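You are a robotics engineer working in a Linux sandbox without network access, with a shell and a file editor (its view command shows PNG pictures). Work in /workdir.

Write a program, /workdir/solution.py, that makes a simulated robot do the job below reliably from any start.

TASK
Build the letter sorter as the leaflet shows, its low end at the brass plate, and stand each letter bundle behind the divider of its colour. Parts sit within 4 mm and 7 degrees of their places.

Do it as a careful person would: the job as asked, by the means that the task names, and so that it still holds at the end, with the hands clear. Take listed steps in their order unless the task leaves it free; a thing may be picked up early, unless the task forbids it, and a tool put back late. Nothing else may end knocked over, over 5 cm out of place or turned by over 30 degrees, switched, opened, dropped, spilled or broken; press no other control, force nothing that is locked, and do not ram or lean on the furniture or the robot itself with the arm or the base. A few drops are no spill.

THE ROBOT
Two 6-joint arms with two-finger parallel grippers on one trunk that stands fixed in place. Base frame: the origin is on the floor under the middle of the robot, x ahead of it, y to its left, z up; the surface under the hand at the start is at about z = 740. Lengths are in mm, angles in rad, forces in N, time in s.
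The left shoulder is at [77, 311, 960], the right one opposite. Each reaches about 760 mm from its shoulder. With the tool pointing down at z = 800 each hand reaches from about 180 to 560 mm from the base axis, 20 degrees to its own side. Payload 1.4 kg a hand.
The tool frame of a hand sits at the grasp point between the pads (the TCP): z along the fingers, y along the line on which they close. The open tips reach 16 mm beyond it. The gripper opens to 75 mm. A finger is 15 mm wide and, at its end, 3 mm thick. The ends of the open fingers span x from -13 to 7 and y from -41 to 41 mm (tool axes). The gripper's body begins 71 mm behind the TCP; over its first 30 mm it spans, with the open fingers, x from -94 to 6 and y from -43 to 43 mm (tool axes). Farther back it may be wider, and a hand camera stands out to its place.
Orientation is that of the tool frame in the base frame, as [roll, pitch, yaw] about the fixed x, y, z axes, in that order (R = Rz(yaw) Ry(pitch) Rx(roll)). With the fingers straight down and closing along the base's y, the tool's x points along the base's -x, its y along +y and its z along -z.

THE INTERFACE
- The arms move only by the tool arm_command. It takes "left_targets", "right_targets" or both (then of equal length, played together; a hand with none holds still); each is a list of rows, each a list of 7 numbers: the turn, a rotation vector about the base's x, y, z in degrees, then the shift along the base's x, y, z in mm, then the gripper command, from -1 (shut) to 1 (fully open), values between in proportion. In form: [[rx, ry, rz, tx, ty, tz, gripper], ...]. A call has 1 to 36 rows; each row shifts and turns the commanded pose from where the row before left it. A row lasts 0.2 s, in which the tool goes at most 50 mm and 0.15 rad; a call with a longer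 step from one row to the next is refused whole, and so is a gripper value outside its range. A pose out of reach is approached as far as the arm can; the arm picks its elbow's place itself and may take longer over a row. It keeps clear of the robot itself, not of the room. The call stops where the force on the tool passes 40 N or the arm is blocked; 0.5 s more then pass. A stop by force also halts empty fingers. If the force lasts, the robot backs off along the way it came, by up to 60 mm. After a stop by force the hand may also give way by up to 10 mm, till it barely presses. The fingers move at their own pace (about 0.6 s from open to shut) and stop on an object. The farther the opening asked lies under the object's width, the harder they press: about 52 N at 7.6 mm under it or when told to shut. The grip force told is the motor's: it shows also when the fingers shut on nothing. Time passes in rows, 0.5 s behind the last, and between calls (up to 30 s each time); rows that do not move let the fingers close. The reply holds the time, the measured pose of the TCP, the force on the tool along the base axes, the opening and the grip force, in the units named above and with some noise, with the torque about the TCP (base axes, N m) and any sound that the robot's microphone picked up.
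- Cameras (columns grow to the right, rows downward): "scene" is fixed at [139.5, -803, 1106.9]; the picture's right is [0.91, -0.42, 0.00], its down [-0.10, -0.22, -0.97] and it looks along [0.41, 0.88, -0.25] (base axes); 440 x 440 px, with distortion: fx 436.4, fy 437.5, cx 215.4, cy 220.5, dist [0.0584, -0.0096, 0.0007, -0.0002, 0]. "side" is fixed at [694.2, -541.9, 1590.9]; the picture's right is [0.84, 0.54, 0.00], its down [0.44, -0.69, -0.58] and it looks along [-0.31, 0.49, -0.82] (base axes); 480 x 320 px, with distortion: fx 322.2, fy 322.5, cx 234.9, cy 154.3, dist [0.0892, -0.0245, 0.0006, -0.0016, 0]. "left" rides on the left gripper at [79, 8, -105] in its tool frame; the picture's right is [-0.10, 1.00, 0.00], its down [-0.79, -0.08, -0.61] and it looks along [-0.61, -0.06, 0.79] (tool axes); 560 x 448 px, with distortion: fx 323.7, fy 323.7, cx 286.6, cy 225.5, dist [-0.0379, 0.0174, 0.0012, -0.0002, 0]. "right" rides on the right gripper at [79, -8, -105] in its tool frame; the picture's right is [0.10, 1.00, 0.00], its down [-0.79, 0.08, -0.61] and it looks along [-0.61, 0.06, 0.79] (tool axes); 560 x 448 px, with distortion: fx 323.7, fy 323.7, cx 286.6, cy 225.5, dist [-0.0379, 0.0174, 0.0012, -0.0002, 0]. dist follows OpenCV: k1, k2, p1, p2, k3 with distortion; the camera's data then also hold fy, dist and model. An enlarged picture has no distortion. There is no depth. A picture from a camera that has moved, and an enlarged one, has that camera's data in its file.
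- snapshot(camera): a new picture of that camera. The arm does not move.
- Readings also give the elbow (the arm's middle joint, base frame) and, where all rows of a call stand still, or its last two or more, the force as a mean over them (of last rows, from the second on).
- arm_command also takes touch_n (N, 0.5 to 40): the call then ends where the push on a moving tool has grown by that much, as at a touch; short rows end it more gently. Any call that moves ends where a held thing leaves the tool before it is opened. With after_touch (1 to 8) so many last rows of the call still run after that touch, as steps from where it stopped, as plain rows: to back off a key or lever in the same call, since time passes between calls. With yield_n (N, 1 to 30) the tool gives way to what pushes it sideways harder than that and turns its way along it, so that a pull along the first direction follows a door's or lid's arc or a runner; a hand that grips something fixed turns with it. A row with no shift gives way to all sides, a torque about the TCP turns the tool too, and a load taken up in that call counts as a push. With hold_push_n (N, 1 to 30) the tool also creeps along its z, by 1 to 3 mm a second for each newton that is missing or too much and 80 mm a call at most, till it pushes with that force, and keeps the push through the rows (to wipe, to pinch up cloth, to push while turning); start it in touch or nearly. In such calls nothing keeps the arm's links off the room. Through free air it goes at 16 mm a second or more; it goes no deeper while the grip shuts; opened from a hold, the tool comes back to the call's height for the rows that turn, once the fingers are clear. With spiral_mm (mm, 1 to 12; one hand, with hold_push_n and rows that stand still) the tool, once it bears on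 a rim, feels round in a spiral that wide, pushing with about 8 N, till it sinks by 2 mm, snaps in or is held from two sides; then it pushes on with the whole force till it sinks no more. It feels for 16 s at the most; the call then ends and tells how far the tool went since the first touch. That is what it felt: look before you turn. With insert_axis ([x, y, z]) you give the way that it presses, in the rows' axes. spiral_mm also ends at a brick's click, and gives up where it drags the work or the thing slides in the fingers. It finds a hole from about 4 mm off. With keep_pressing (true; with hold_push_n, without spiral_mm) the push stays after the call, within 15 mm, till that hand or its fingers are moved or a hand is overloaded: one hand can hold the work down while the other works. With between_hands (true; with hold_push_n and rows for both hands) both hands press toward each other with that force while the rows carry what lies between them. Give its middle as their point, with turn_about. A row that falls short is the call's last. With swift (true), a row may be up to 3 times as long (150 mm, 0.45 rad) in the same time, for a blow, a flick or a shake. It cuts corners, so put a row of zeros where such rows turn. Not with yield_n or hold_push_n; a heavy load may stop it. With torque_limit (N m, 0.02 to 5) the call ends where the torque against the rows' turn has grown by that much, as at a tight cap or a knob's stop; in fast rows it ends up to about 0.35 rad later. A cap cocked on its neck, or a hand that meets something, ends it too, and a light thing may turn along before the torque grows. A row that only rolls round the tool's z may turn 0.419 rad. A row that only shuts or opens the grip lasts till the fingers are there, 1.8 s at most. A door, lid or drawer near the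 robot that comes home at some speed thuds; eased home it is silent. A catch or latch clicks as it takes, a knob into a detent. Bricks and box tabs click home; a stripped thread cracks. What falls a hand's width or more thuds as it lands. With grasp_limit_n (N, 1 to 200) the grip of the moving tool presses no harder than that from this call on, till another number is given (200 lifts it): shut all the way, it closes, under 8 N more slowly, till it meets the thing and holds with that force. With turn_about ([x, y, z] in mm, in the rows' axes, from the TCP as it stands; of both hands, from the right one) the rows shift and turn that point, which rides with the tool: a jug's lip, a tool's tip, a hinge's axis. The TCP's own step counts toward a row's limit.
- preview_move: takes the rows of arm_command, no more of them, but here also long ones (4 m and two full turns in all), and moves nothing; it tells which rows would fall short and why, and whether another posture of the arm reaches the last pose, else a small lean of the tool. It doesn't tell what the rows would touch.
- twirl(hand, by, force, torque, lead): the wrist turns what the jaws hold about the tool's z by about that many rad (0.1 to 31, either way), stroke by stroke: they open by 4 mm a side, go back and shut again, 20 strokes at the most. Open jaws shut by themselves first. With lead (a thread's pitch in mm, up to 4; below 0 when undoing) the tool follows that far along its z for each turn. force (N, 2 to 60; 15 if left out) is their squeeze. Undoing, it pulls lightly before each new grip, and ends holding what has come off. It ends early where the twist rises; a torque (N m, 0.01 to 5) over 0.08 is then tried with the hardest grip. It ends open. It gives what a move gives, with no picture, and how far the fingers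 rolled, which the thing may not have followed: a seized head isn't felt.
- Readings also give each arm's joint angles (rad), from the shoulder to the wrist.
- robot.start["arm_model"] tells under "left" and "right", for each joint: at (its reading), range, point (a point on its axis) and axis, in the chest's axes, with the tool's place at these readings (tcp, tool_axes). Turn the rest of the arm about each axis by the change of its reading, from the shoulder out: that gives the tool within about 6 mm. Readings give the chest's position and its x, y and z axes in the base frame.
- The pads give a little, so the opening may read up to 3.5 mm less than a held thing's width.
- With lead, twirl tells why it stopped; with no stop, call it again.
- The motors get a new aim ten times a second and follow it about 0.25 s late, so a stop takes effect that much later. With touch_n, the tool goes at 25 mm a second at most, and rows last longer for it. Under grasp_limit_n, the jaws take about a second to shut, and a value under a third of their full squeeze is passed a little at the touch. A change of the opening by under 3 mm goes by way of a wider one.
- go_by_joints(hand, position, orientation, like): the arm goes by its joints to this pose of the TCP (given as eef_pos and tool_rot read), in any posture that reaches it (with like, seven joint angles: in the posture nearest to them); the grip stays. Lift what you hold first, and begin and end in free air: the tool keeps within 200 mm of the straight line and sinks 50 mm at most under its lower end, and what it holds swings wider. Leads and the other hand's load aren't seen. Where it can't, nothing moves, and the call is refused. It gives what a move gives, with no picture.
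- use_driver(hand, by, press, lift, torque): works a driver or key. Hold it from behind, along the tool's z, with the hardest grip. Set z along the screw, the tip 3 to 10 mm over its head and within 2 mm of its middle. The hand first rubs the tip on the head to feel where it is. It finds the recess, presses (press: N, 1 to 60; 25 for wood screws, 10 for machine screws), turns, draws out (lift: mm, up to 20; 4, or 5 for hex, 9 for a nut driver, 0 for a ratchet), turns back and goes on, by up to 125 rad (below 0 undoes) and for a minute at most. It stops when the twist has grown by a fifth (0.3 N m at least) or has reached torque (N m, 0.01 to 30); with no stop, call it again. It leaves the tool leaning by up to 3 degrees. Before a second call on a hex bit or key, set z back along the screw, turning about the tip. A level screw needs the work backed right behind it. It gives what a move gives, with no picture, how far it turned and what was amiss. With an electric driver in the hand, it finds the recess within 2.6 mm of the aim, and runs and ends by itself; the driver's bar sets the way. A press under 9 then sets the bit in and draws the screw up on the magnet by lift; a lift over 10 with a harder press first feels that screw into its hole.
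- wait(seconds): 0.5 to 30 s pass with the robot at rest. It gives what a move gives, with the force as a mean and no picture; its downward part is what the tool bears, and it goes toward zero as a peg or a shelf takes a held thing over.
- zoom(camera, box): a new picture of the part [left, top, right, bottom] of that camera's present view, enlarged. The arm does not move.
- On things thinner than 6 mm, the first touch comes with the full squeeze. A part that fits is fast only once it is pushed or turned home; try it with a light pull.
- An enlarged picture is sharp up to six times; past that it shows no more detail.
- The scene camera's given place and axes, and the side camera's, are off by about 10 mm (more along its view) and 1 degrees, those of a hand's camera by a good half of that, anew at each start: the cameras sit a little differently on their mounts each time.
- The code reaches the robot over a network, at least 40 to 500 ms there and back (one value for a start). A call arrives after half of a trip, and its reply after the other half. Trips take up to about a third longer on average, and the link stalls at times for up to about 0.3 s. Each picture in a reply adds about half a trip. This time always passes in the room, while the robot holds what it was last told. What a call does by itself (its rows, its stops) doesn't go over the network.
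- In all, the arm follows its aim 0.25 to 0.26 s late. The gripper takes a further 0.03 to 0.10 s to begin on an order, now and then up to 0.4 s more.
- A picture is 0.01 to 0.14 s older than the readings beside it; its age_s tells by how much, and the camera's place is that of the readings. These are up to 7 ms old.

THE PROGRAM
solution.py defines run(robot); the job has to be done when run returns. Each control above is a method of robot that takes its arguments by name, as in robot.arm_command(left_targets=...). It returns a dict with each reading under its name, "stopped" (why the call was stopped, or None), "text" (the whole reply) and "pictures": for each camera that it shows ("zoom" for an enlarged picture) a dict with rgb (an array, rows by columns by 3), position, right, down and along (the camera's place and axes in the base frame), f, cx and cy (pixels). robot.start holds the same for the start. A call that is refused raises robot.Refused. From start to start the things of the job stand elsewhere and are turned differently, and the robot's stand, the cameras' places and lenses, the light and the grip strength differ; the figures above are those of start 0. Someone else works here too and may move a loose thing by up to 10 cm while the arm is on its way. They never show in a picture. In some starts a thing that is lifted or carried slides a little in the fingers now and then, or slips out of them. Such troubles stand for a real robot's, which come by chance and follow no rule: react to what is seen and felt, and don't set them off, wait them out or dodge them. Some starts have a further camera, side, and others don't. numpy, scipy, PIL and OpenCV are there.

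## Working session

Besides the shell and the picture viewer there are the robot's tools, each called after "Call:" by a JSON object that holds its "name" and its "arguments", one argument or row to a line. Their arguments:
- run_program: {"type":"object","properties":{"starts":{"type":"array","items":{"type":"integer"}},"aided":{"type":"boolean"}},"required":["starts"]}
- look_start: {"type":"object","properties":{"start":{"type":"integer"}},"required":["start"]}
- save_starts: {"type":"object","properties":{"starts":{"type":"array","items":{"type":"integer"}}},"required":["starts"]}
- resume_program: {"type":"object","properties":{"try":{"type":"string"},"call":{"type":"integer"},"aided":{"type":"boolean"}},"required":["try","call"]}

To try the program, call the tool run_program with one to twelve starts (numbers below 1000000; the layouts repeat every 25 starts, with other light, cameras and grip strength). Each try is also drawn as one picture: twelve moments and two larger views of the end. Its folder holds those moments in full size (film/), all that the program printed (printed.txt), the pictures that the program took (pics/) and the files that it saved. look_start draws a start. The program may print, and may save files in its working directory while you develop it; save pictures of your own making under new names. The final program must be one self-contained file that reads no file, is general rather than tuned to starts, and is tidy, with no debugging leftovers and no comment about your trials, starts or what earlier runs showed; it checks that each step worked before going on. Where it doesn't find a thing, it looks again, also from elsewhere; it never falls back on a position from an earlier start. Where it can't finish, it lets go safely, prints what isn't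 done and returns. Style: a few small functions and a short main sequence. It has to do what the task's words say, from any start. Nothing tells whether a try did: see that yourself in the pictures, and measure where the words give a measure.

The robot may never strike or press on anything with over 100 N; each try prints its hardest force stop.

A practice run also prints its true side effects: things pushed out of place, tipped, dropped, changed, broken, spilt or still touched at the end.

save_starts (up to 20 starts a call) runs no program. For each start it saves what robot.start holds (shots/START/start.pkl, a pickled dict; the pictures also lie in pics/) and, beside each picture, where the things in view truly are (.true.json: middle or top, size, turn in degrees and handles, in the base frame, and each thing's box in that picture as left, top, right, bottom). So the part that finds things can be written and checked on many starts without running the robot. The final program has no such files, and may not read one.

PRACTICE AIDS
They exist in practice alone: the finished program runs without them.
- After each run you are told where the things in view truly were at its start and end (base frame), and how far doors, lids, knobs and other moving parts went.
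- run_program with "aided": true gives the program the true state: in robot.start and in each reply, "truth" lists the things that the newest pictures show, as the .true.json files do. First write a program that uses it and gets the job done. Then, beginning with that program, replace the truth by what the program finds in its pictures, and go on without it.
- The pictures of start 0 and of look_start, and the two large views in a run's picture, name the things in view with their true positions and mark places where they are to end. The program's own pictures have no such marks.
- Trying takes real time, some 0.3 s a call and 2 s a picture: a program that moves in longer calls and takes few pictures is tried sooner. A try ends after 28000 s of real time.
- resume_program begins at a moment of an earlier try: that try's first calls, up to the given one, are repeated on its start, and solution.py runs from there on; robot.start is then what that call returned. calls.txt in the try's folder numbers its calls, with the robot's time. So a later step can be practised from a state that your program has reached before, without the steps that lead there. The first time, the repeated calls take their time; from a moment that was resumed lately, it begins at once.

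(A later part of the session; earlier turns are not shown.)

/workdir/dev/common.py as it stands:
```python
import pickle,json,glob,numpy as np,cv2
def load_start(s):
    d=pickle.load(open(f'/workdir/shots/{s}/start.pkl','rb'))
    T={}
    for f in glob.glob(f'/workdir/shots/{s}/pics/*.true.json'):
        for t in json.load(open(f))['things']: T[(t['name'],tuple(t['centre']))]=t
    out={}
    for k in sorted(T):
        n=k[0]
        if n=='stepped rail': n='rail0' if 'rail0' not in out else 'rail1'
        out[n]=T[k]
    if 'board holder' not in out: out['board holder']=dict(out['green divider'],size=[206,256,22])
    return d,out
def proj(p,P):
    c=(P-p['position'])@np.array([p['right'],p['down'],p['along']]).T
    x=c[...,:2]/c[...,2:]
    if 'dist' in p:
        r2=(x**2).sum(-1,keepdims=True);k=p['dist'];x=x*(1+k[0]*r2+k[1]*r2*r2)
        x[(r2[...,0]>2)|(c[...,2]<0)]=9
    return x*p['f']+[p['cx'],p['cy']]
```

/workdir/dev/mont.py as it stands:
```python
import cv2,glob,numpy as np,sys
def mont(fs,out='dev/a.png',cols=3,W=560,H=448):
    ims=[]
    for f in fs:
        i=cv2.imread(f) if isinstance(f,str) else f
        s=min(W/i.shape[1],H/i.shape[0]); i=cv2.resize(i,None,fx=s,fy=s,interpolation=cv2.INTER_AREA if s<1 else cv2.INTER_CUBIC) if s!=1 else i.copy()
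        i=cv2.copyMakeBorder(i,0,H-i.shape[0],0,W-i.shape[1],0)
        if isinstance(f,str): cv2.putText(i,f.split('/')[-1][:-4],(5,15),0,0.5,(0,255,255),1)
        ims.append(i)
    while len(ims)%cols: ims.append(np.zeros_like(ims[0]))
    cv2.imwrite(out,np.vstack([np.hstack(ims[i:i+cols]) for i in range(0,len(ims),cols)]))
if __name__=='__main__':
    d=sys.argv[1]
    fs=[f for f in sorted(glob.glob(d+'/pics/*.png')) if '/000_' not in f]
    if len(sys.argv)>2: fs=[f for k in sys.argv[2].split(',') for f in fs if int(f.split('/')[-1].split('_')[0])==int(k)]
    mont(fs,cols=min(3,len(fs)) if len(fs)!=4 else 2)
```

```bash
cd /workdir; ls; ls dev src runs; cat src/a_geom.py
```

```text
dev
pics
runs
shots
solution.py
src
start0
dev:
a.png
common.py
dummy.py
e1.py
e2.py
e3.py
e4.py
kin_test.py
lib0.py
m_scene0.png
m_scene1.png
m_side0.png
m_side1.png
mont.py
rect.py
study.py
t1.py
t2.py
t3.py
truth.txt
vt.py

runs:
003_start6
004_start10
005_start10
006_start10
007_start10
008_start17

src:
a_geom.py
b_vision.py
import cv2
import numpy as np
from scipy.spatial.transform import Rotation

inv, norm = np.linalg.inv, np.linalg.norm
X, Y, Z = np.eye(3)


# ---------------------------------------------------------------- poses (4 x 4, mm and degrees)

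def pose(place=(0, 0, 0), turn=(0, 0, 0)):
    T = np.eye(4)
    T[:3, :3] = Rotation.from_rotvec(turn, degrees=True).as_matrix()
    T[:3, 3] = place
    return T


def stepped(T, step):
    """T turned about its own origin by step[:3] and shifted by step[3:], both in the base's axes."""
    S = pose(T[:3, 3] + step[3:], step[:3])
    S[:3, :3] = S[:3, :3] @ T[:3, :3]
    return S


def step_to(A, B):
    """The step that takes pose A to pose B."""
    return np.r_[Rotation.from_matrix(B[:3, :3] @ A[:3, :3].T).as_rotvec(degrees=True), B[:3, 3] - A[:3, 3]]


def shifted(T, by):
    return pose(by) @ T


def apply(T, points):
    return np.asarray(points, float) @ T[:3, :3].T + T[:3, 3]


def heading(T):
    return np.degrees(np.arctan2(T[1, 0], T[0, 0]))


def on_table(x, y, yaw):
    return pose((x, y, TABLE), Z * yaw)


def unit(v):
    return v / np.maximum(norm(v, axis=-1, keepdims=True), 1e-9)


# ---------------------------------------------------------------- the things and their shapes

TABLE = 740
FLOOR = 8  # height of the floor of every groove and holder slot
# log(red / green), log(blue / green), and the tolerance of each
TINTS = {'table': (-.24, .26, .1, .1), 'wood': (.38, -.52, .14, .22), 'rail': (.24, -.48, .12, .22),
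         'red': (.72, 0, .25, .16), 'green': (-.62, -.42, .3, .2), 'yellow': (.12, -1, .12, .3),
         'blue': (-.52, .55, .2, .17), 'black': (-.03, .08, .13, .15), 'paper': (0, -.04, .13, .14)}
STUFF = list(TINTS)


class Shape:
    """A solid as sample points on its edges (to fit it to pictures) and as boxes (to hide or hit things).

    Each sample has a direction and two faces, a and b. Seen from outside, face a lies left of the direction.
    """

    def __init__(self):
        self.samples, self.boxes = np.zeros((0, 16)), np.zeros((0, 2, 3))

    def box(self, low, high):
        self.boxes = np.r_[self.boxes, [np.sort([low, high], axis=0)]]

    def edge(self, p, q, a, b, stuff, other=None, crease=True):
        """An edge between faces with the normals a and b; with other, a border of paint on one face."""
        p, q = np.array(p, float), np.array(q, float)
        if np.cross(a, b) @ (q - p) < 0:
            p, q = q, p
        count = max(2, round(norm(q - p) / 4))
        rest = np.r_[unit(q - p), a, b, STUFF.index(stuff), STUFF.index(other or stuff), crease, norm(q - p) / count]
        points = p + np.outer((np.arange(count) + .5) / count, q - p)
        self.samples = np.r_[self.samples, np.c_[points, np.tile(rest, (count, 1))]]

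    def prism(self, outline, half, stuff):
        """A board of thickness 2 * half with an anticlockwise outline in x and z."""
        points = np.array([(x, 0, z) for x, z in outline], float)
        sides = np.roll(points, -1, axis=0) - points
        normals = unit(np.cross(Y, sides))
        for i, (p, side, out) in enumerate(zip(points, sides, normals)):
            if norm(side) > 7:
                for sign in (-1, 1):
                    self.edge(p + sign * half * Y, p + side + sign * half * Y, out, sign * Y, stuff)
            if np.cross(sides[i - 1], side) @ Y < 0:
                self.edge(p - half * Y, p + half * Y, normals[i - 1], out, stuff, crease=normals[i - 1] @ out < .1)


def base_shape(length, width, height, slots, slot_half, slot_length, across):
    """A wooden base with chamfered slots at the given distances from its middle along the axis across."""
    shape = Shape()
    shape.prism([(-length / 2, 0), (length / 2, 0), (length / 2, height), (-length / 2, height)], width / 2, 'wood')
    shape.box((-length / 2, -width / 2, 0), (length / 2, width / 2, height - 2))
    reach = np.cross(across, Z) * slot_length / 2
    for at in slots:
        for sign in (-1, 1):
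            lip = (at + sign * slot_half) * across + (height - 2) * Z
            shape.edge(lip - reach, lip + reach, unit(Z - sign * across), -sign * across, 'wood')
            end = at * across + sign * reach + height * Z
            shape.edge(end - across * slot_half, end + across * slot_half, Z, -sign * unit(reach), 'wood')
    return shape


def rail_shape():
    """The low end is at -x. Slot i is at SLOT_X[i]; the step before it is STEP_Z[i] high."""
    shape = Shape()
    outline = [(-94, 2), (-92, 0), (92, 0), (94, 2)]
    ends = np.r_[-94, np.c_[SLOT_X - 2.6, SLOT_X + 2.6].ravel(), 94].reshape(6, 2)
    for i in range(5, -1, -1):
        (left, right), top = ends[i], STEP_Z[min(i, 4)]
        outline += [(right, top - 2), (right - 2, top), (left + 2, top), (left, top - 2)]
        shape.box((left, -3, 0), (right, 3, top))
        if i:
            outline += [(left, STEP_Z[i - 1] - 14), (left - 5.2, STEP_Z[i - 1] - 14)]
            shape.box((left - 7, -3, 0), (left + 2, 3, STEP_Z[i - 1] - 14))
    shape.prism(outline, 3, 'rail')
    return shape


def divider_shape(colour):
    shape = Shape()
    notch = [(-6.6, 0), (-3.6, 3), (-3.6, 12), (3.6, 12), (3.6, 3), (6.6, 0)]
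    corner = [(70 + 10 * np.cos(a), 82 + 10 * np.sin(a)) for a in np.linspace(0, np.pi / 2, 5)]
    outline = [(-80, 3), (-77, 0)] + [(x + at, z) for at in (-50, 50) for x, z in notch] + [(77, 0), (80, 3)]
    shape.prism(outline + corner + [(-x, z) for x, z in corner[::-1]], 2, colour)
    shape.box((-80, -2, 0), (80, 2, 92))
    if colour != 'black':
        for sign in (-1, 1):
            label = [(sign * x, -2 * sign, z) for x, z in ((-40, 68), (40, 68), (40, 86), (-40, 86))]
            for i in range(4):
                shape.edge(label[i - 1], label[i], -sign * Y, -sign * Y, 'paper', colour)
    return shape


def bundle_shape(colour):
    shape = Shape()
    shape.prism([(-70, 0), (70, 0), (70, 90), (-70, 90)], 11, 'paper')
    in_band = abs(shape.samples[:, 0]) < BAND
    shape.samples[in_band, 12:14] = STUFF.index(colour)
    shape.box((-70, -11, 0), (70, 11, 90))
    for sign in (-1, 1):
        loop = [(sign * BAND, sign * y, z) for y, z in ((-11, 0), (-11, 90), (11, 90), (11, 0))]
        for i, out in enumerate((-sign * Y, Z, sign * Y)):
            shape.edge(loop[i], loop[i + 1], out, out, colour, 'paper')
    return shape


def hand_shape(opening):
    """Fingers, body and wrist in the tool frame."""
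    shape = Shape()
    for sign in (-1, 1):
        for tip, root, back, thick in ((16, 4, -18, 6), (4, -12, -34, 10), (-12, -32, -58, 15), (-32, -58, -94, 22)):
            shape.box((back, sign * opening / 2, root), (6, sign * (opening / 2 + thick), tip))
    shape.box((-94, -50, -101), (6, 50, -58))
    shape.box((-78, -34, -275), (-10, 34, -101))
    return shape


SLOT_X = np.arange(-80, 81, 40)
STEP_Z = np.arange(42, 99, 14)
BAND = 42
LEAFLET = ['green', 'yellow', 'red', 'blue', 'black']  # the dividers, from the low end up
BOARD_SLOTS = np.arange(-3, 4) * 36.8
LETTER_SLOTS = np.arange(-1.5, 2) * 58
SHAPES = {'plinth': base_shape(190, 212, 24, (-50, 50), 3.6, 189.2, X),
          'board holder': base_shape(206, 256, 22, BOARD_SLOTS, 3.6, 190, Y),
          'letter holder': base_shape(164, 224, 26, LETTER_SLOTS, 12, 142, Y),
          'rail 1': rail_shape(), 'rail 2': rail_shape(),
          **{f'{colour} divider': divider_shape(colour) for colour in LEAFLET},
          **{f'{colour} bundle': bundle_shape(colour) for colour in LEAFLET[:4]}}


def pierced(eye, points, solids):
    """Which of the points are hidden from the eye by the solids, a list of (shape, pose)."""
    hidden = np.zeros(len(points), bool)
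    for shape, T in solids:
        start = apply(inv(T), eye)
        ray = apply(inv(T), points)[:, None] - start
        ray[abs(ray) < 1e-6] = 1e-6
        low, high = (shape.boxes[:, 0] + .4 - start) / ray, (shape.boxes[:, 1] - .4 - start) / ray
        enter, leave = np.minimum(low, high).max(-1), np.maximum(low, high).min(-1)
        hidden |= ((enter < leave) & (enter > 0) & (enter < 1)).any(-1)
    return hidden


def clearance(points, solids):
    """The distance of each point from the solids and the table."""
    gap = points[..., 2] - TABLE
    for shape, T in solids:
        local = apply(inv(T), points)[..., None, :]
        outside = np.maximum(shape.boxes[:, 0] - local, local - shape.boxes[:, 1])
        gap = np.minimum(gap, (norm(np.maximum(outside, 0), axis=-1) + np.minimum(outside.max(-1), 0)).min(-1))
    return gap
```

```bash
cd /workdir; cat src/b_vision.py; cat dev/vt.py; cat dev/t3.py
```

```text
# ---------------------------------------------------------------- fitting shapes to pictures

def camera_pose(picture):
    T = pose(picture['position'])
    T[:3, :3] = Rotation.from_matrix(np.c_[picture['right'], picture['down'], picture['along']]).as_matrix()
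    return T


def tint(rgb):
    logs = np.log(rgb + 4)
    return logs[..., [0, 2]] - logs[..., [1]]


def likeness(rgb, stuff):
    """How much colours look like the stuff (an index into STUFF), from 0 to 1."""
    model = np.array(list(TINTS.values()), np.float32)[stuff]
    return np.exp(-.5 * (((tint(rgb) - model[..., :2]) / model[..., 2:]) ** 2).sum(-1))


class View:
    """An undistorted picture, white-balanced, with the pose T of its camera."""

    def __init__(self, picture, T, balance=1):
        self.rgb = cv2.GaussianBlur(picture['rgb'].astype(np.float32), (0, 0), .6) * np.float32(balance)
        self.f, self.centre, self.T = picture['f'], np.array([picture['cx'], picture['cy']]), T
        self.size = np.array(self.rgb.shape[1::-1])

    def project(self, points):
        local = apply(inv(self.T), points)
        return local[..., :2] / np.maximum(local[..., 2:], 1) * self.f + self.centre

    def inside(self, pixels):
        return ((pixels > 3) & (pixels < self.size - 4)).all(-1)

    def colours(self, pixels):
        pixels = pixels.astype(np.float32)
        return cv2.remap(self.rgb, pixels[..., 0], pixels[..., 1], cv2.INTER_LINEAR, borderMode=cv2.BORDER_REPLICATE)


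def visible_edges(view, shape, T, solids):
    """The edge samples of a shape at T that the view should show, in the base frame."""
    s = shape.samples.copy()
    s[:, :3] = apply(T, s[:, :3])
    s[:, 3:12] = (s[:, 3:12].reshape(-1, 3) @ T[:3, :3].T).reshape(-1, 9)
    eye = view.T[:3, 3]
    facing = np.einsum('nfk,nk->nf', s[:, 6:12].reshape(-1, 2, 3), unit(eye - s[:, :3])) > .015
    keep = facing.any(1) & (~facing.all(1) | (s[:, 14] > 0)) & view.inside(view.project(s[:, :3]))
    keep[keep] = ~pierced(eye, s[keep, :3], solids)
    return np.c_[s[keep], facing[keep]]


def edge_candidates(view, s, radius):
    """Across each sample: the offsets (px) and strengths of the likeliest edges, and px per mm of motion."""
    pixel = view.project(s[:, :3])
    along = view.project(s[:, :3] + s[:, 3:6]) - pixel
    length, along = norm(along, axis=1) * s[:, 15], unit(along)
    across = along[:, ::-1] * (1, -1)
    line = pixel[:, None] + np.arange(-radius - 3, radius + 4)[:, None] * across[:, None]
    rgb = sum(view.colours(line + k * along[:, None]) for k in (-1, 0, 1)) / 3
    change = rgb[:, 2:] - rgb[:, :-2]
    slope = np.sqrt(change.mean(-1) ** 2 + 4 * change.var(-1))
    before, here, after = slope[:, 1:-3], slope[:, 2:-2], slope[:, 3:-1]
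    peak = (here > before) & (here >= after) & view.inside(line[:, 3:-3])
    offset = np.arange(-radius, radius + 1) + .5 * (before - after) / np.minimum(before - 2 * here + after, -1e-6)
    side_a, side_b = rgb[:, 5:-1], rgb[:, 1:-5]
    contrast = (here / (rgb[:, 3:-3].mean(-1) + 15)) ** 2
    strength = peak * contrast / (contrast + .008)
    stuff, facing = s[:, 12:14].astype(int), s[:, 16:18] > 0
    for face, side in enumerate((side_a, side_b)):
        strength *= np.where(facing[:, [face]], .1 + .9 * likeness(side, stuff[:, [face]]), 1)
    # Between two faces of one colour, the one that faces upward is the brighter.
    upward = np.where(facing.all(1), s[:, 8] - s[:, 11], (facing[:, 0] & (s[:, 8] > .6)) * 1. - (facing[:, 1] & (s[:, 11] > .6)))
    darker = (side_a - side_b).sum(-1) * (upward * (abs(upward) > .5))[:, None] < 0
    strength *= np.where(darker & (norm(tint(side_a) - tint(side_b), axis=-1) < .25), .2, 1)
    best = np.argsort(-strength, axis=1)[:, :min(8, 2 + radius // 3)]
    gradient = np.stack([((view.project(s[:, :3] + .01 * axis) - pixel) * across).sum(1) * 100 for axis in (X, Y, Z)], 1)
    offset = np.take_along_axis(np.where(peak, offset, 1e3), best, 1)
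    return offset, np.take_along_axis(strength, best, 1), gradient, np.minimum(length / 4, 1)


def motion_rows(points, gradient, T):
    """Px of edge motion per degree and mm that the pose T, which carries the points, moves in its own axes."""
    return np.c_[np.radians(np.cross(points - T[:3, 3], gradient)) @ T[:3, :3], gradient @ T[:3, :3]]


def solve(J, offset, strength, weight, stiffness, pull, starts, widths):
    """The step that best lays the samples on candidate edges, searched from many starts with narrowing windows."""
    steps = starts
    for width in widths:
        miss = offset - (steps @ J.T)[..., None]
        match = strength / (1 + (miss / width) ** 2) ** 2
        choice = match.argmax(-1)[..., None]
        miss, match = (np.take_along_axis(v, choice, -1)[..., 0] for v in (miss, match))
        score = match @ weight - .1 * (((steps @ stiffness) - 2 * pull) * steps).sum(1)
        w = match * weight / max(1, width / 2) ** 2
        normal = (J.T * w[:, None]) @ J + stiffness
        steps = steps + np.linalg.solve(normal, ((w * miss) @ J + pull - steps @ stiffness)[..., None])[..., 0]
    return steps[score.argmax()]


def own_step(T, other):
    """The turn and shift from T to the other pose, in T's own axes."""
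    return step_to(np.eye(4), inv(T) @ other)


def belief_terms(free, beliefs):
    """Normal equations of the beliefs: (thing, expected pose, spread, what it rides on or None)."""
    stiffness, pull = np.zeros((6 * len(free),) * 2), np.zeros(6 * len(free))
    for thing, expected, spread, carrier in beliefs:
        rows = np.zeros((6, len(free), 6))
        rows[:, free.index(thing)] = np.eye(6)
        if carrier in free:
            R, lever = expected[:3, :3].T, np.radians(np.cross(np.eye(3), expected[:3, 3])).T
            rows[:, free.index(carrier)] = -np.block([[R, 0 * R], [R @ lever, R]])
        rows = rows.reshape(6, -1) / np.c_[list(spread)]
        stiffness += rows.T @ rows
        pull += rows.T @ (own_step(thing.T, expected if carrier is None else carrier.T @ expected) / spread)
    return stiffness, pull


def fit(views, things, solids, beliefs, radii):
    """Moves the views and things that the beliefs name until the things' edges lie on those in the pictures.

    One round for each search radius (px). Returns, for each thing, its share of matched edge samples and their number.
    """
    free = list(dict.fromkeys(belief[0] for belief in beliefs))
    random = np.random.default_rng(0)
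    for radius in radii:
        blocks, owner = [], []
        for view in views:
            for index, thing in enumerate(things):
                s = visible_edges(view, thing.shape, thing.T, [(solid.shape, solid.T) for solid in solids])
                if len(s):
                    offset, strength, gradient, weight = edge_candidates(view, s, radius)
                    J = np.zeros((len(s), len(free), 6))
                    for mover, sign in ((thing, 1), (view, -1)):
                        if mover in free:
                            J[:, free.index(mover)] = sign * motion_rows(s[:, :3], gradient, mover.T)
                    blocks.append((J.reshape(len(s), -1), offset, strength, weight))
                    owner += [index] * len(s)
        if not blocks:
            return {thing: (0, 0) for thing in things}
        J, offset, strength, weight = (np.concatenate(column) for column in zip(*blocks))
        stiffness, pull = belief_terms(free, beliefs)
        starts, some, widths = np.zeros((1, len(pull))), slice(None), [2.5, 2, 1.5, 1.5, 1.5, 1.5]
        if radius > 5:
            spread = inv(stiffness + J.T @ J / len(J) / (radius / 3) ** 2)
            starts = random.multivariate_normal(starts[0], spread, 4 * radius) * np.c_[np.linspace(0, 1.3, 4 * radius)]
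            some = slice(None, None, 1 + len(J) // 600)
            widths = list(np.geomspace(radius / 5 + 1, 2, 9)) + [2, 2]
        step = solve(J[some], offset[some], strength[some], weight[some], stiffness, pull, starts, widths)
        for mover, own in zip(free, step.reshape(-1, 6)):
            mover.T = mover.T @ pose(own[3:], own[:3])
    matched = ((abs(offset - (J @ step)[:, None]) < 1.3) & (strength > .15)).any(1) * weight
    counts = [(matched[np.equal(owner, i)].sum(), weight[np.equal(owner, i)].sum()) for i in range(len(things))]
    return {thing: (hit / max(count, 1), count) for thing, (hit, count) in zip(things, counts)}


class Thing:
    def __init__(self, name, T, shape=None):
        self.name, self.T, self.shape = name, T, shape or SHAPES[name]
import sys,time,os; sys.path.insert(0,'/workdir/dev')
from common import load_start,json,glob,pickle
from mont import mont
for f in ('a_geom','b_vision'): exec(open(f'/workdir/src/{f}.py').read())
np.set_printoptions(precision=2,suppress=True,linewidth=160)
def load_pic(f):
    p=json.load(open(f.replace('.png','.json')));p['rgb']=cv2.imread(f)[...,::-1]
    return undist(p)
def undist(p):
    p=dict(p)
    if 'dist' in p:
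        K=np.array([[p['f'],0,p['cx']],[0,p['fy'],p['cy']],[0,0,1]])
        p['rgb']=cv2.undistort(np.ascontiguousarray(p['rgb']),K,np.array(p['dist']))
    return p
def true_things(s):
    d,T=load_start(s);out={}
    for n,t in T.items():
        if 'leaflet' in n: continue
        n2={'sorter plinth':'plinth','rail0':'rail 1','rail1':'rail 2'}.get(n,n.replace('letter b','b'))
        out[n2]=Thing(n2,pose((*t['centre'][:2],740 if 'holder' in n or 'plinth' in n else 748),Z*t['yaw']))
    for i,n in enumerate(['yellow divider','blue divider','black divider','green divider','red divider','rail 1','rail 2']):
        out[n].T=out['board holder'].T@pose((0,BOARD_SLOTS[i],8))
    for i,n in enumerate(['yellow','blue','green','red']):
        out[n+' bundle'].T=out['letter holder'].T@pose((0,LETTER_SLOTS[i],8))
    return d,out
def mount(h):
    s=1 if h=='left' else -1
    return camera_pose(dict(position=[79,8*s,-105],right=[-0.0994*s,0.995,0],down=[-0.789,-0.079*s,-0.609],along=[-0.606,-0.061*s,0.793]))
def overlay(view,things,solids,k=2):
    im=cv2.resize(np.clip(view.rgb[...,::-1]*(110/view.rgb.mean()),0,255).astype(np.uint8),None,fx=k,fy=k,interpolation=cv2.INTER_CUBIC)
    for t in things:
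        s=visible_edges(view,t.shape,t.T,[(o.shape,o.T) for o in solids])
        if not len(s): continue
        off,st,g,w=edge_candidates(view,s,4)
        ok=((abs(off)<1.3)&(st>.15)).any(1)
        for u,o in zip((view.project(s[:,:3])+.5)*k-.5,ok): cv2.circle(im,tuple(np.round(u*4).astype(int)),4,(0,255,0) if o else (255,0,255),-1,8,2)
    return im
from vt import *
from scipy.optimize import least_squares
clk={(0,'left'):{-1:dict(A=(170,209),B=(122,266),I=(176,210),E=(183.5,233),F=(179,405)),1:dict(A=(374.5,194),B=(408,239),C=(523,341),I=(368,196),E=(366,218),F=(390,398))},
(8,'right'):{-1:dict(A=(193.5,186),B=(163,223),C=(76,291),I=(199.5,187),E=(201,206),F=(179.5,349)),1:dict(A=(371.5,202),B=(393,239),C=(496,337),I=(365.5,202.5),E=(360,222),F=(361,395))}}
def pts(m): return dict(A=(6.5,m[0],16),B=(6.5,m[1],m[2]),C=(6.5,m[3],m[4]),I=(5.5,37.5,16),E=(m[5],37.5,16),F=(m[6],37.5,-25))
V={}
for s in range(25):
    d,_=load_start(s)
    for h in ('left','right'):
        p=undist(d['pictures'][h]);Tt=pose(d[h+'_eef_pos']);Tt[:3,:3]=Rotation.from_euler('xyz',d[h+'_tool_rot']).as_matrix()
        V[s,h]=(View(p,inv(Tt)@camera_pose(p)),inv(Tt)@camera_pose(p))
def res(x):
    r=[];P=pts(x)
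    for i,(k,c) in enumerate(clk.items()):
        v,T0=V[k];e=x[7+6*i:13+6*i];v.T=T0@pose(e[3:],e[:3]);r+=list(e/[.6,.6,.6,6,6,10])
        for sg in c:
            for n,u in c[sg].items():
                q=v.project(np.array(P[n])*[1,sg,1])
                if n=='F':
                    a=v.project(np.array(P['E'])*[1,sg,1]);t=unit(q-a);r.append(t[0]*(u-a)[1]-t[1]*(u-a)[0])
                else: r+=list(q-u)
    return r
o=least_squares(res,np.r_[40,43,-2,57,-45,-6,-45,np.zeros(12)]);print(o.x,np.round(o.fun,1))
def fingers(m):
    P={k:np.array(v) for k,v in pts(m).items()};sh=Shape()
    for sg in(-1,1):
        for a,b in ('CB','BA','AI','IE','EF'):
            p,q=P[a]*[1,sg,1],P[b]*[1,sg,1]
            if sg>0:p,q=q,p
            n=len(sh.samples);sh.edge(p,q,X-Z,X-Z,'black');sh.samples[n:,6:12]=np.r_[unit(X-Z),-unit(X-Z)]
    return sh
def fitall(m,first):
    sh=Thing('f',np.eye(4),fingers(m));E=[];Q=[]
    for k,(v,T0) in V.items():
        if first: v.T=T0.copy()
        q=fit([v],[sh],[],[(v,T0,[.6,.6,.6,6,6,9],None)],[60,12,4] if first else [4])[sh]
        E.append(own_step(T0,v.T));Q.append(q[0])
    return np.array(E),np.array(Q)
m=o.x[:7].copy()
E,Q=fitall(m,True);print(Q,E.mean(0),E.std(0))
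def resid(m):
    sh=fingers(m);r=[]
    for k,(v,T0) in V.items():
        s=visible_edges(v,sh,np.eye(4),[]);off,st,g,w=edge_candidates(v,s,4)
        j=(st/(1+(off/2)**2)**2).argmax(1);o=off[np.arange(len(j)),j];o=np.clip(o,-3,3);r.append(np.log1p(o**2).mean())
    return np.mean(r)
for it in range(3):
    for i in range(7):
        c=[resid(m+np.eye(7)[i]*dd) for dd in (-.6,-.2,0,.2,.6)];m[i]+=(-.6,-.2,0,.2,.6)[int(np.argmin(c))]
    E,Q=fitall(m,False);print(m,resid(m),Q.mean(),E.mean(0),E.std(0))
E,Q=fitall(m,True);print(Q)
print(np.array([step_to(T0,v.T) for v,T0 in V.values()]).mean(0));print(E[:10])
```

```bash
cd /workdir; cat dev/lib0.py; cat dev/study.py | head -80; cat dev/mont.py; cat dev/common.py
```

```text
import numpy as np, cv2, pickle
from scipy.spatial.transform import Rotation as Rot
np.set_printoptions(precision=2,suppress=True,linewidth=160)
R0=np.diag([-1.,1,-1])
def pose(R=None,p=(0,0,0)):
    T=np.eye(4)
    if R is not None: T[:3,:3]=R
    T[:3,3]=p
    return T
def rx(d): return Rot.from_euler('x',d,degrees=True).as_matrix()
def ry(d): return Rot.from_euler('y',d,degrees=True).as_matrix()
def rz(d): return Rot.from_euler('z',d,degrees=True).as_matrix()
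inv=np.linalg.inv
def ik(hand,T):
    s=1 if hand=='left' else -1
    w=T[:3,3]+T[:3,:3]@[-44,0,-166.3]-[60,300*s,960]
    psi=np.arctan2(w[1],w[0])
    th,ph,ga=Rot.from_matrix(rz(-np.degrees(psi))@T[:3,:3]@R0).as_euler('YXZ')
    r=np.hypot(w[0],w[1])+74*np.sin(th)-20; z=w[2]+74*np.cos(th)
    d=np.hypot(r,z)
    c=(d*d-264**2-252.2**2)/(2*264*252.2)
    if abs(c)>1: return None,d
    e=np.arccos(c)
    q2=np.arctan2(r,z)-np.arctan2(252.2*np.sin(e),264+252.2*np.cos(e))
    q3=e+0.2402
    return np.array([-s*psi,q2,q3,th+np.pi-q2-q3,np.pi/2+s*ph,s*ga]),d
def reading(r,h): return pose(Rot.from_euler('xyz',r[h+'_tool_rot']).as_matrix(),r[h+'_eef_pos'])
def diff(A,B): return np.r_[Rot.from_matrix(A[:3,:3]@B[:3,:3].T).as_rotvec(degrees=True),A[:3,3]-B[:3,3]]
class Arm:
    def __init__(s,robot,h):
        s.robot=robot;s.h=h;s.r=robot.start;s.cmd=reading(robot.start,h);s.g=1
    def go(s,T,g=None,step=40,turn=7,still=1,**kw):
        if g is not None: s.g=g
        d=diff(T,s.cmd)
        n=int(max(1,np.ceil(np.linalg.norm(d[3:])/step),np.ceil(np.linalg.norm(d[:3])/turn)))
        rows=[list(d/n)+[s.g]]*n+[[0]*6+[s.g]]*still
        for i in range(0,len(rows),36):
            s.r=s.robot.arm_command(**{s.h+'_targets':rows[i:i+36]},**kw)
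            if s.r['stopped']: break
        s.cmd=T.copy()
        print(s.h,'t',s.r['t'],'p',s.T[:3,3],'err',diff(s.T,T),'F',s.r[s.h+'_ft_force'],'w',s.r[s.h+'_gripper_width'],s.r['stopped'] or '')
        if s.r['stopped']: s.cmd=s.T
        return s.r
    def shift(s,d,**kw):
        T=s.cmd.copy();T[:3,3]+=d
        return s.go(T,**kw)
    @property
    def T(s): return reading(s.r,s.h)
def truth(r,name):
    out=[]
    for t in r['truth']:
        if t['name']==name and t['centre'] not in [o['centre'] for o in out]: out.append(t)
    return sorted(out,key=lambda t:t['centre'][0])
def project(pic,P):
    c=(np.atleast_2d(P)-pic['position'])@np.array([pic['right'],pic['down'],pic['along']]).T
    return c[:,:2]/c[:,2:]*pic['f']+[pic['cx'],pic['cy']]
def lookat(hand,cam,target,up):
    s=1 if hand=='left' else -1
    Rc=np.array([[-0.0994*s,0.995,0],[-0.789,-0.079*s,-0.609],[-0.606,-0.061*s,0.793]]).T
    u,_,vt=np.linalg.svd(Rc);Rc=u@vt
    a=np.array(target,float)-cam;a/=np.linalg.norm(a)
    dn=np.array(up,float);dn-=a*(a@dn);dn/=np.linalg.norm(dn)
    return pose(np.array([np.cross(dn,a),dn,a]).T,cam)@inv(pose(Rc,[79,8*s,-105]))
def zoom_on(robot,cam,P,pad=8):
    pic=robot.snapshot(camera=cam)['pictures'][cam]
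    u=project(pic,P);lo=u.min(0)-pad;hi=u.max(0)+pad
    h,w=pic['rgb'].shape[:2]
    return robot.zoom(camera=cam,box=[max(0,lo[0]),max(0,lo[1]),min(w,hi[0]),min(h,hi[1])])
def view_pose(hand,target,direction,dist,up,off=18):
    d=np.array(direction,float);d/=np.linalg.norm(d)
    T=lookat(hand,np.array(target)-d*dist,target,up)
    s=1 if hand=='left' else -1
    c=np.array([79,8*s,-105.])
    return T@pose(None,c)@pose(ry(-off))@pose(None,-c)
import sys; sys.path.insert(0,'dev')
from common import *
from lib0 import pose,rx,ry,rz,R0,inv
def ikv(s,T):
    R=T[...,:3,:3];w=T[...,:3,3]+R@np.array([-44,0,-166.3])-[60,300*s,960]
    psi=np.arctan2(w[...,1],w[...,0]);c,n=np.cos(psi)[...,None],np.sin(psi)[...,None]
    A=R*[-1,1,-1];m0=c*A[...,0,:]+n*A[...,1,:];m1=-n*A[...,0,:]+c*A[...,1,:];m2=A[...,2,:]
    th=np.arctan2(m0[...,2],m2[...,2]);ph=-np.arcsin(m1[...,2]);ga=np.arctan2(m1[...,0],m1[...,1])
    r=np.hypot(w[...,0],w[...,1])+74*np.sin(th)-20;z=w[...,2]+74*np.cos(th);d=np.hypot(r,z)
    e=np.arccos(np.clip((d*d-264**2-252.2**2)/(2*264*252.2),-1,1))
    q2=np.arctan2(r,z)-np.arctan2(252.2*np.sin(e),264+252.2*np.cos(e));q3=e+.2402
    q4=th+np.pi-q2-q3
    return np.minimum.reduce([512-d,(1.52-q4)*200,(2.03-abs(ga))*200,(1.4-abs(ph))*200])
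edge=[280,300,300,300,283,290,295,305,280,240,230,320,330,300,290,285,290,285,240,230,300,300,280,355,290]
leans=[-30,-20,-10,0,10,20,30,40,50,60]
def best(s,P,gz,gxs,up,maxlean):
    C=[(sg,l,gx) for sg in(0,180) for l in leans if l<=maxlean for gx in gxs]
    G=np.array([P@pose(rz(sg)@R0@ry(-l),[gx,0,gz(gx)]) for sg,l,gx in C])
    G2=G.copy();G2[:,2,3]+=up
    m=np.minimum(ikv(s,G),ikv(s,G2))
    sc=np.minimum(m,10)-np.array([abs(l)*0.05+abs(gx)*.03 for _,l,gx in C])
    i=sc.argmax();return m[i],C[i]
if __name__=='__main__':
  for mode in ('45','edge'):
    print(mode)
    for st in range(25):
        d,T=load_start(st);t=T['sorter plinth'];c=np.array(t['centre'])
        x=max(c[0]-45,edge[st]+100) if mode=='45' else edge[st]+100
        x=min(x,c[0])
        P=pose(rz(t['yaw']),[x,c[1],740]);o=[]
        for sx in(-50,50): o.append(best(1,P@pose(rz(90),[sx,0,8]),lambda g:62+g*.35,(-20,20,60,-60),22,40))
        for i in (0,2,4): o.append(best(1,P@pose(None,[0,-80+40*i,24+14*i]),lambda g:84,(-45,-25,0,25,45),30,40))
        for i in (0,3): o.append(best(-1,P@pose(None,[0,-60+40*i,64+14*i]),lambda g:83,(-40,-20,0,20,40),15,40))
        print(st,int(t['yaw']),int(x-c[0]),' '.join('%4.0f(%3d,%3d)'%(m,l,gx) for m,(sg,l,gx) in o))
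import cv2,glob,numpy as np,sys
def mont(fs,out='dev/a.png',cols=3,W=560,H=448):
    ims=[]
    for f in fs:
        i=cv2.imread(f) if isinstance(f,str) else f
        s=min(W/i.shape[1],H/i.shape[0]); i=cv2.resize(i,None,fx=s,fy=s,interpolation=cv2.INTER_AREA if s<1 else cv2.INTER_CUBIC) if s!=1 else i.copy()
        i=cv2.copyMakeBorder(i,0,H-i.shape[0],0,W-i.shape[1],0)
        if isinstance(f,str): cv2.putText(i,f.split('/')[-1][:-4],(5,15),0,0.5,(0,255,255),1)
        ims.append(i)
    while len(ims)%cols: ims.append(np.zeros_like(ims[0]))
    cv2.imwrite(out,np.vstack([np.hstack(ims[i:i+cols]) for i in range(0,len(ims),cols)]))
if __name__=='__main__':
    d=sys.argv[1]
    fs=[f for f in sorted(glob.glob(d+'/pics/*.png')) if '/000_' not in f]
    if len(sys.argv)>2: fs=[f for k in sys.argv[2].split(',') for f in fs if int(f.split('/')[-1].split('_')[0])==int(k)]
    mont(fs,cols=min(3,len(fs)) if len(fs)!=4 else 2)
import pickle,json,glob,numpy as np,cv2
def load_start(s):
    d=pickle.load(open(f'/workdir/shots/{s}/start.pkl','rb'))
    T={}
    for f in glob.glob(f'/workdir/shots/{s}/pics/*.true.json'):
        for t in json.load(open(f))['things']: T[(t['name'],tuple(t['centre']))]=t
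    out={}
    for k in sorted(T):
        n=k[0]
        if n=='stepped rail': n='rail0' if 'rail0' not in out else 'rail1'
        out[n]=T[k]
    if 'board holder' not in out: out['board holder']=dict(out['green divider'],size=[206,256,22])
    return d,out
def proj(p,P):
    c=(P-p['position'])@np.array([p['right'],p['down'],p['along']]).T
    x=c[...,:2]/c[...,2:]
    if 'dist' in p:
        r2=(x**2).sum(-1,keepdims=True);k=p['dist'];x=x*(1+k[0]*r2+k[1]*r2*r2)
        x[(r2[...,0]>2)|(c[...,2]<0)]=9
    return x*p['f']+[p['cx'],p['cy']]
```

```bash
cd /workdir; rm -f dev/a.png; python3 -c "
import sys; sys.path.insert(0,'dev')
from mont import *
mont(['start0/pics/000_scene.png','start0/pics/000_side.png','start0/pics/000_left.png','start0/pics/000_right.png'],cols=2)
"; cat dev/e4.py; cat runs/008_start17/printed.txt | tail -30; cat dev/truth.txt | head -30
```

```text
def run(robot):
    L=Arm(robot,'left');R=Arm(robot,'right')
    st={'truth':robot.snapshot(camera='side')['truth']+robot.snapshot(camera='scene')['truth']}
    t=truth(st,'sorter plinth')[0];c=np.array(t['centre'])
    u=rz(t['yaw']+90)@[1,0,0];v=rz(t['yaw'])@[1,0,0]
    Rg=rz(t['yaw']+90)@R0
    p=c-u*65+v*74
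    R.go(pose(Rg,p+[0,0,150]),g=48/37.5-1)
    R.go(pose(Rg,p+[0,0,36]))
    robot.snapshot(camera='right')
    R.go(pose(Rg,p+[0,0,16]),step=5)
    robot.snapshot(camera='right')
    R.shift([0,0,0],g=-1,still=4)
    for i in range(5):
        R.shift([-25,0,0],step=5)
        print(truth(robot.snapshot(camera='side'),'sorter plinth'))
    R.go(R.T,step=5)
    robot.snapshot(camera='right')
    R.shift([0,0,0],g=48/37.5-1,still=4)
    R.shift([0,0,100])
right t 3.2 p [ 463.5 -145.1  902.6] err [ 0.23 -0.27 -0.01  0.18  0.25  0.6 ] F [-1.9, -0.5, -0.3] w 48.0 
right t 4.6 p [ 464.2 -145.2  788.1] err [ 0.1  -0.11 -0.07  0.88  0.15  0.1 ] F [0.6, 0.2, -0.1] w 48.0 
right t 6.4 p [ 464.2 -145.3  768.6] err [ 0.09  0.01 -0.07  0.88  0.05  0.6 ] F [-0.5, 0.5, 0.6] w 48.0 
right t 8.4 p [ 463.7 -144.3  768.6] err [ 0.27 -0.09  1.02  0.38  1.05  0.6 ] F [-0.2, 0.1, 2.2] w 41.6 
right t 10.2 p [ 457.9 -142.3  768.6] err [ 0.67 -4.6   0.74 19.58  3.05  0.6 ] F [6.1, 1.1, 4.2] w 41.3 
[{'name': 'sorter plinth', 'centre': [525.0, -71.0, 752.0], 'size': [190.0, 212.0, 24.0], 'yaw': -89.0, 'tilt': 0, 'foot_top_z': [740.0, 764.0]}]
right t 12.3 p [ 439.4 -140.9  768. ] err [ 0.69 -6.16 -1.08 26.08  4.45  0.  ] F [7.0, -0.3, 3.9] w 41.3 
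[{'name': 'sorter plinth', 'centre': [510.0, -73.0, 752.0], 'size': [190.0, 212.0, 24.0], 'yaw': -91.0, 'tilt': 0, 'foot_top_z': [740.0, 764.0]}]
right t 14.4 p [ 419.  -139.9  767.9] err [ 0.78 -6.96 -1.36 30.68  5.45 -0.1 ] F [7.9, -0.4, 4.3] w 41.3 
[{'name': 'sorter plinth', 'centre': [491.0, -73.0, 752.0], 'size': [190.0, 212.0, 24.0], 'yaw': -92.0, 'tilt': 0, 'foot_top_z': [740.0, 764.0]}]
right t 16.4 p [ 393.4 -139.6  767.6] err [ 0.78 -6.78 -1.19 30.08  5.75 -0.4 ] F [8.6, 0.8, 6.8] w 41.3 
[{'name': 'sorter plinth', 'centre': [465.0, -72.0, 752.0], 'size': [190.0, 212.0, 24.0], 'yaw': -92.0, 'tilt': 0, 'foot_top_z': [740.0, 764.0]}]
right t 18.4 p [ 368.3 -138.8  767.7] err [ 0.88 -6.84 -1.47 29.98  6.55 -0.3 ] F [7.6, -0.1, 4.2] w 41.3 
[{'name': 'sorter plinth', 'centre': [441.0, -72.0, 752.0], 'size': [190.0, 212.0, 24.0], 'yaw': -92.0, 'tilt': 0, 'foot_top_z': [740.0, 764.0]}]
right t 20.8 p [ 371.5 -138.9  768.2] err [ 0.03 -0.8  -0.17  3.2  -0.1   0.5 ] F [2.5, 0.4, 0.3] w 41.3 
right t 22.8 p [ 370.5 -140.7  768.5] err [-0.5  -0.25  0.34  2.2  -1.9   0.8 ] F [-0.9, -0.9, 0.5] w 47.5 
right t 24.2 p [ 369.  -140.3  866.8] err [-0.28 -0.13 -0.03  0.7  -1.5  -0.9 ] F [0.4, 0.3, -0.6] w 47.5 
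== 0 ['scene', 'right', 'left', 'side'] [259.2, 465.3, 963.0] [303.3, -140.0, 963.8] [-0.1, 0.1, 960.0] [ 139.5 -803.  1106.9]
   yellow letter bundle [441.0, -274.0, 793.0] [140.0, 22.0, 90.0] -109.0 [748.0, 838.0]
   blue letter bundle [496.0, -293.0, 793.0] [140.0, 22.0, 90.0] -109.0 [748.0, 838.0]
   green letter bundle [551.0, -312.0, 793.0] [140.0, 22.0, 90.0] -109.0 [748.0, 838.0]
   red letter bundle [606.0, -331.0, 793.0] [140.0, 22.0, 90.0] -109.0 [748.0, 838.0]
   yellow divider [411.0, 194.0, 794.0] [160.0, 4.0, 92.0] -84.0 [748.0, 840.0]
   blue divider [448.0, 198.0, 794.0] [160.0, 4.0, 92.0] -84.0 [748.0, 840.0]
   black divider [484.0, 201.0, 794.0] [160.0, 4.0, 92.0] -84.0 [748.0, 840.0]
   green divider [521.0, 205.0, 794.0] [160.0, 4.0, 92.0] -84.0 [748.0, 840.0]
   red divider [558.0, 209.0, 794.0] [160.0, 4.0, 92.0] -84.0 [748.0, 840.0]
   board holder [521.0, 205.0, 751.0] [206.0, 256.0, 22.0] -84.0 [740.0, 762.0]
   letter holder [523.0, -302.0, 753.0] [164.0, 224.0, 26.0] -109.0 [740.0, 766.0]
   sorter plinth [486.0, -50.0, 752.0] [190.0, 212.0, 24.0] 90.0 [740.0, 764.0]
   stepped rail [595.0, 212.0, 797.0] [188.0, 6.0, 98.0] -84.0 [748.0, 846.0]
   stepped rail [632.0, 216.0, 797.0] [188.0, 6.0, 98.0] -84.0 [748.0, 846.0]
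== 1 ['scene', 'right', 'left', 'side'] [233.1, 494.4, 964.3] [283.1, -426.8, 962.0] [-0.1, 0.1, 960.0] [   7.4 -771.5 1135.2]
   yellow letter bundle [460.0, -244.0, 793.0] [140.0, 22.0, 90.0] -109.0 [748.0, 838.0]
   blue letter bundle [515.0, -263.0, 793.0] [140.0, 22.0, 90.0] -109.0 [748.0, 838.0]
   green letter bundle [570.0, -282.0, 793.0] [140.0, 22.0, 90.0] -109.0 [748.0, 838.0]
   red letter bundle [625.0, -301.0, 793.0] [140.0, 22.0, 90.0] -109.0 [748.0, 838.0]
   yellow divider [405.0, 318.0, 794.0] [160.0, 4.0, 92.0] -105.0 [748.0, 840.0]
   blue divider [441.0, 308.0, 794.0] [160.0, 4.0, 92.0] -105.0 [748.0, 840.0]
   black divider [477.0, 298.0, 794.0] [160.0, 4.0, 92.0] -105.0 [748.0, 840.0]
   green divider [512.0, 288.0, 794.0] [160.0, 4.0, 92.0] -105.0 [748.0, 840.0]
   red divider [548.0, 279.0, 794.0] [160.0, 4.0, 92.0] -105.0 [748.0, 840.0]
   board holder [512.0, 288.0, 751.0] [206.0, 256.0, 22.0] -105.0 [740.0, 762.0]
   letter holder [542.0, -273.0, 753.0] [164.0, 224.0, 26.0] -109.0 [740.0, 766.0]
   sorter plinth [506.0, 22.0, 752.0] [190.0, 212.0, 24.0] -76.0 [740.0, 764.0]
   stepped rail [584.0, 269.0, 797.0] [188.0, 6.0, 98.0] -105.0 [748.0, 846.0]
   stepped rail [619.0, 259.0, 797.0] [188.0, 6.0, 98.0] -105.0 [748.0, 846.0]
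```

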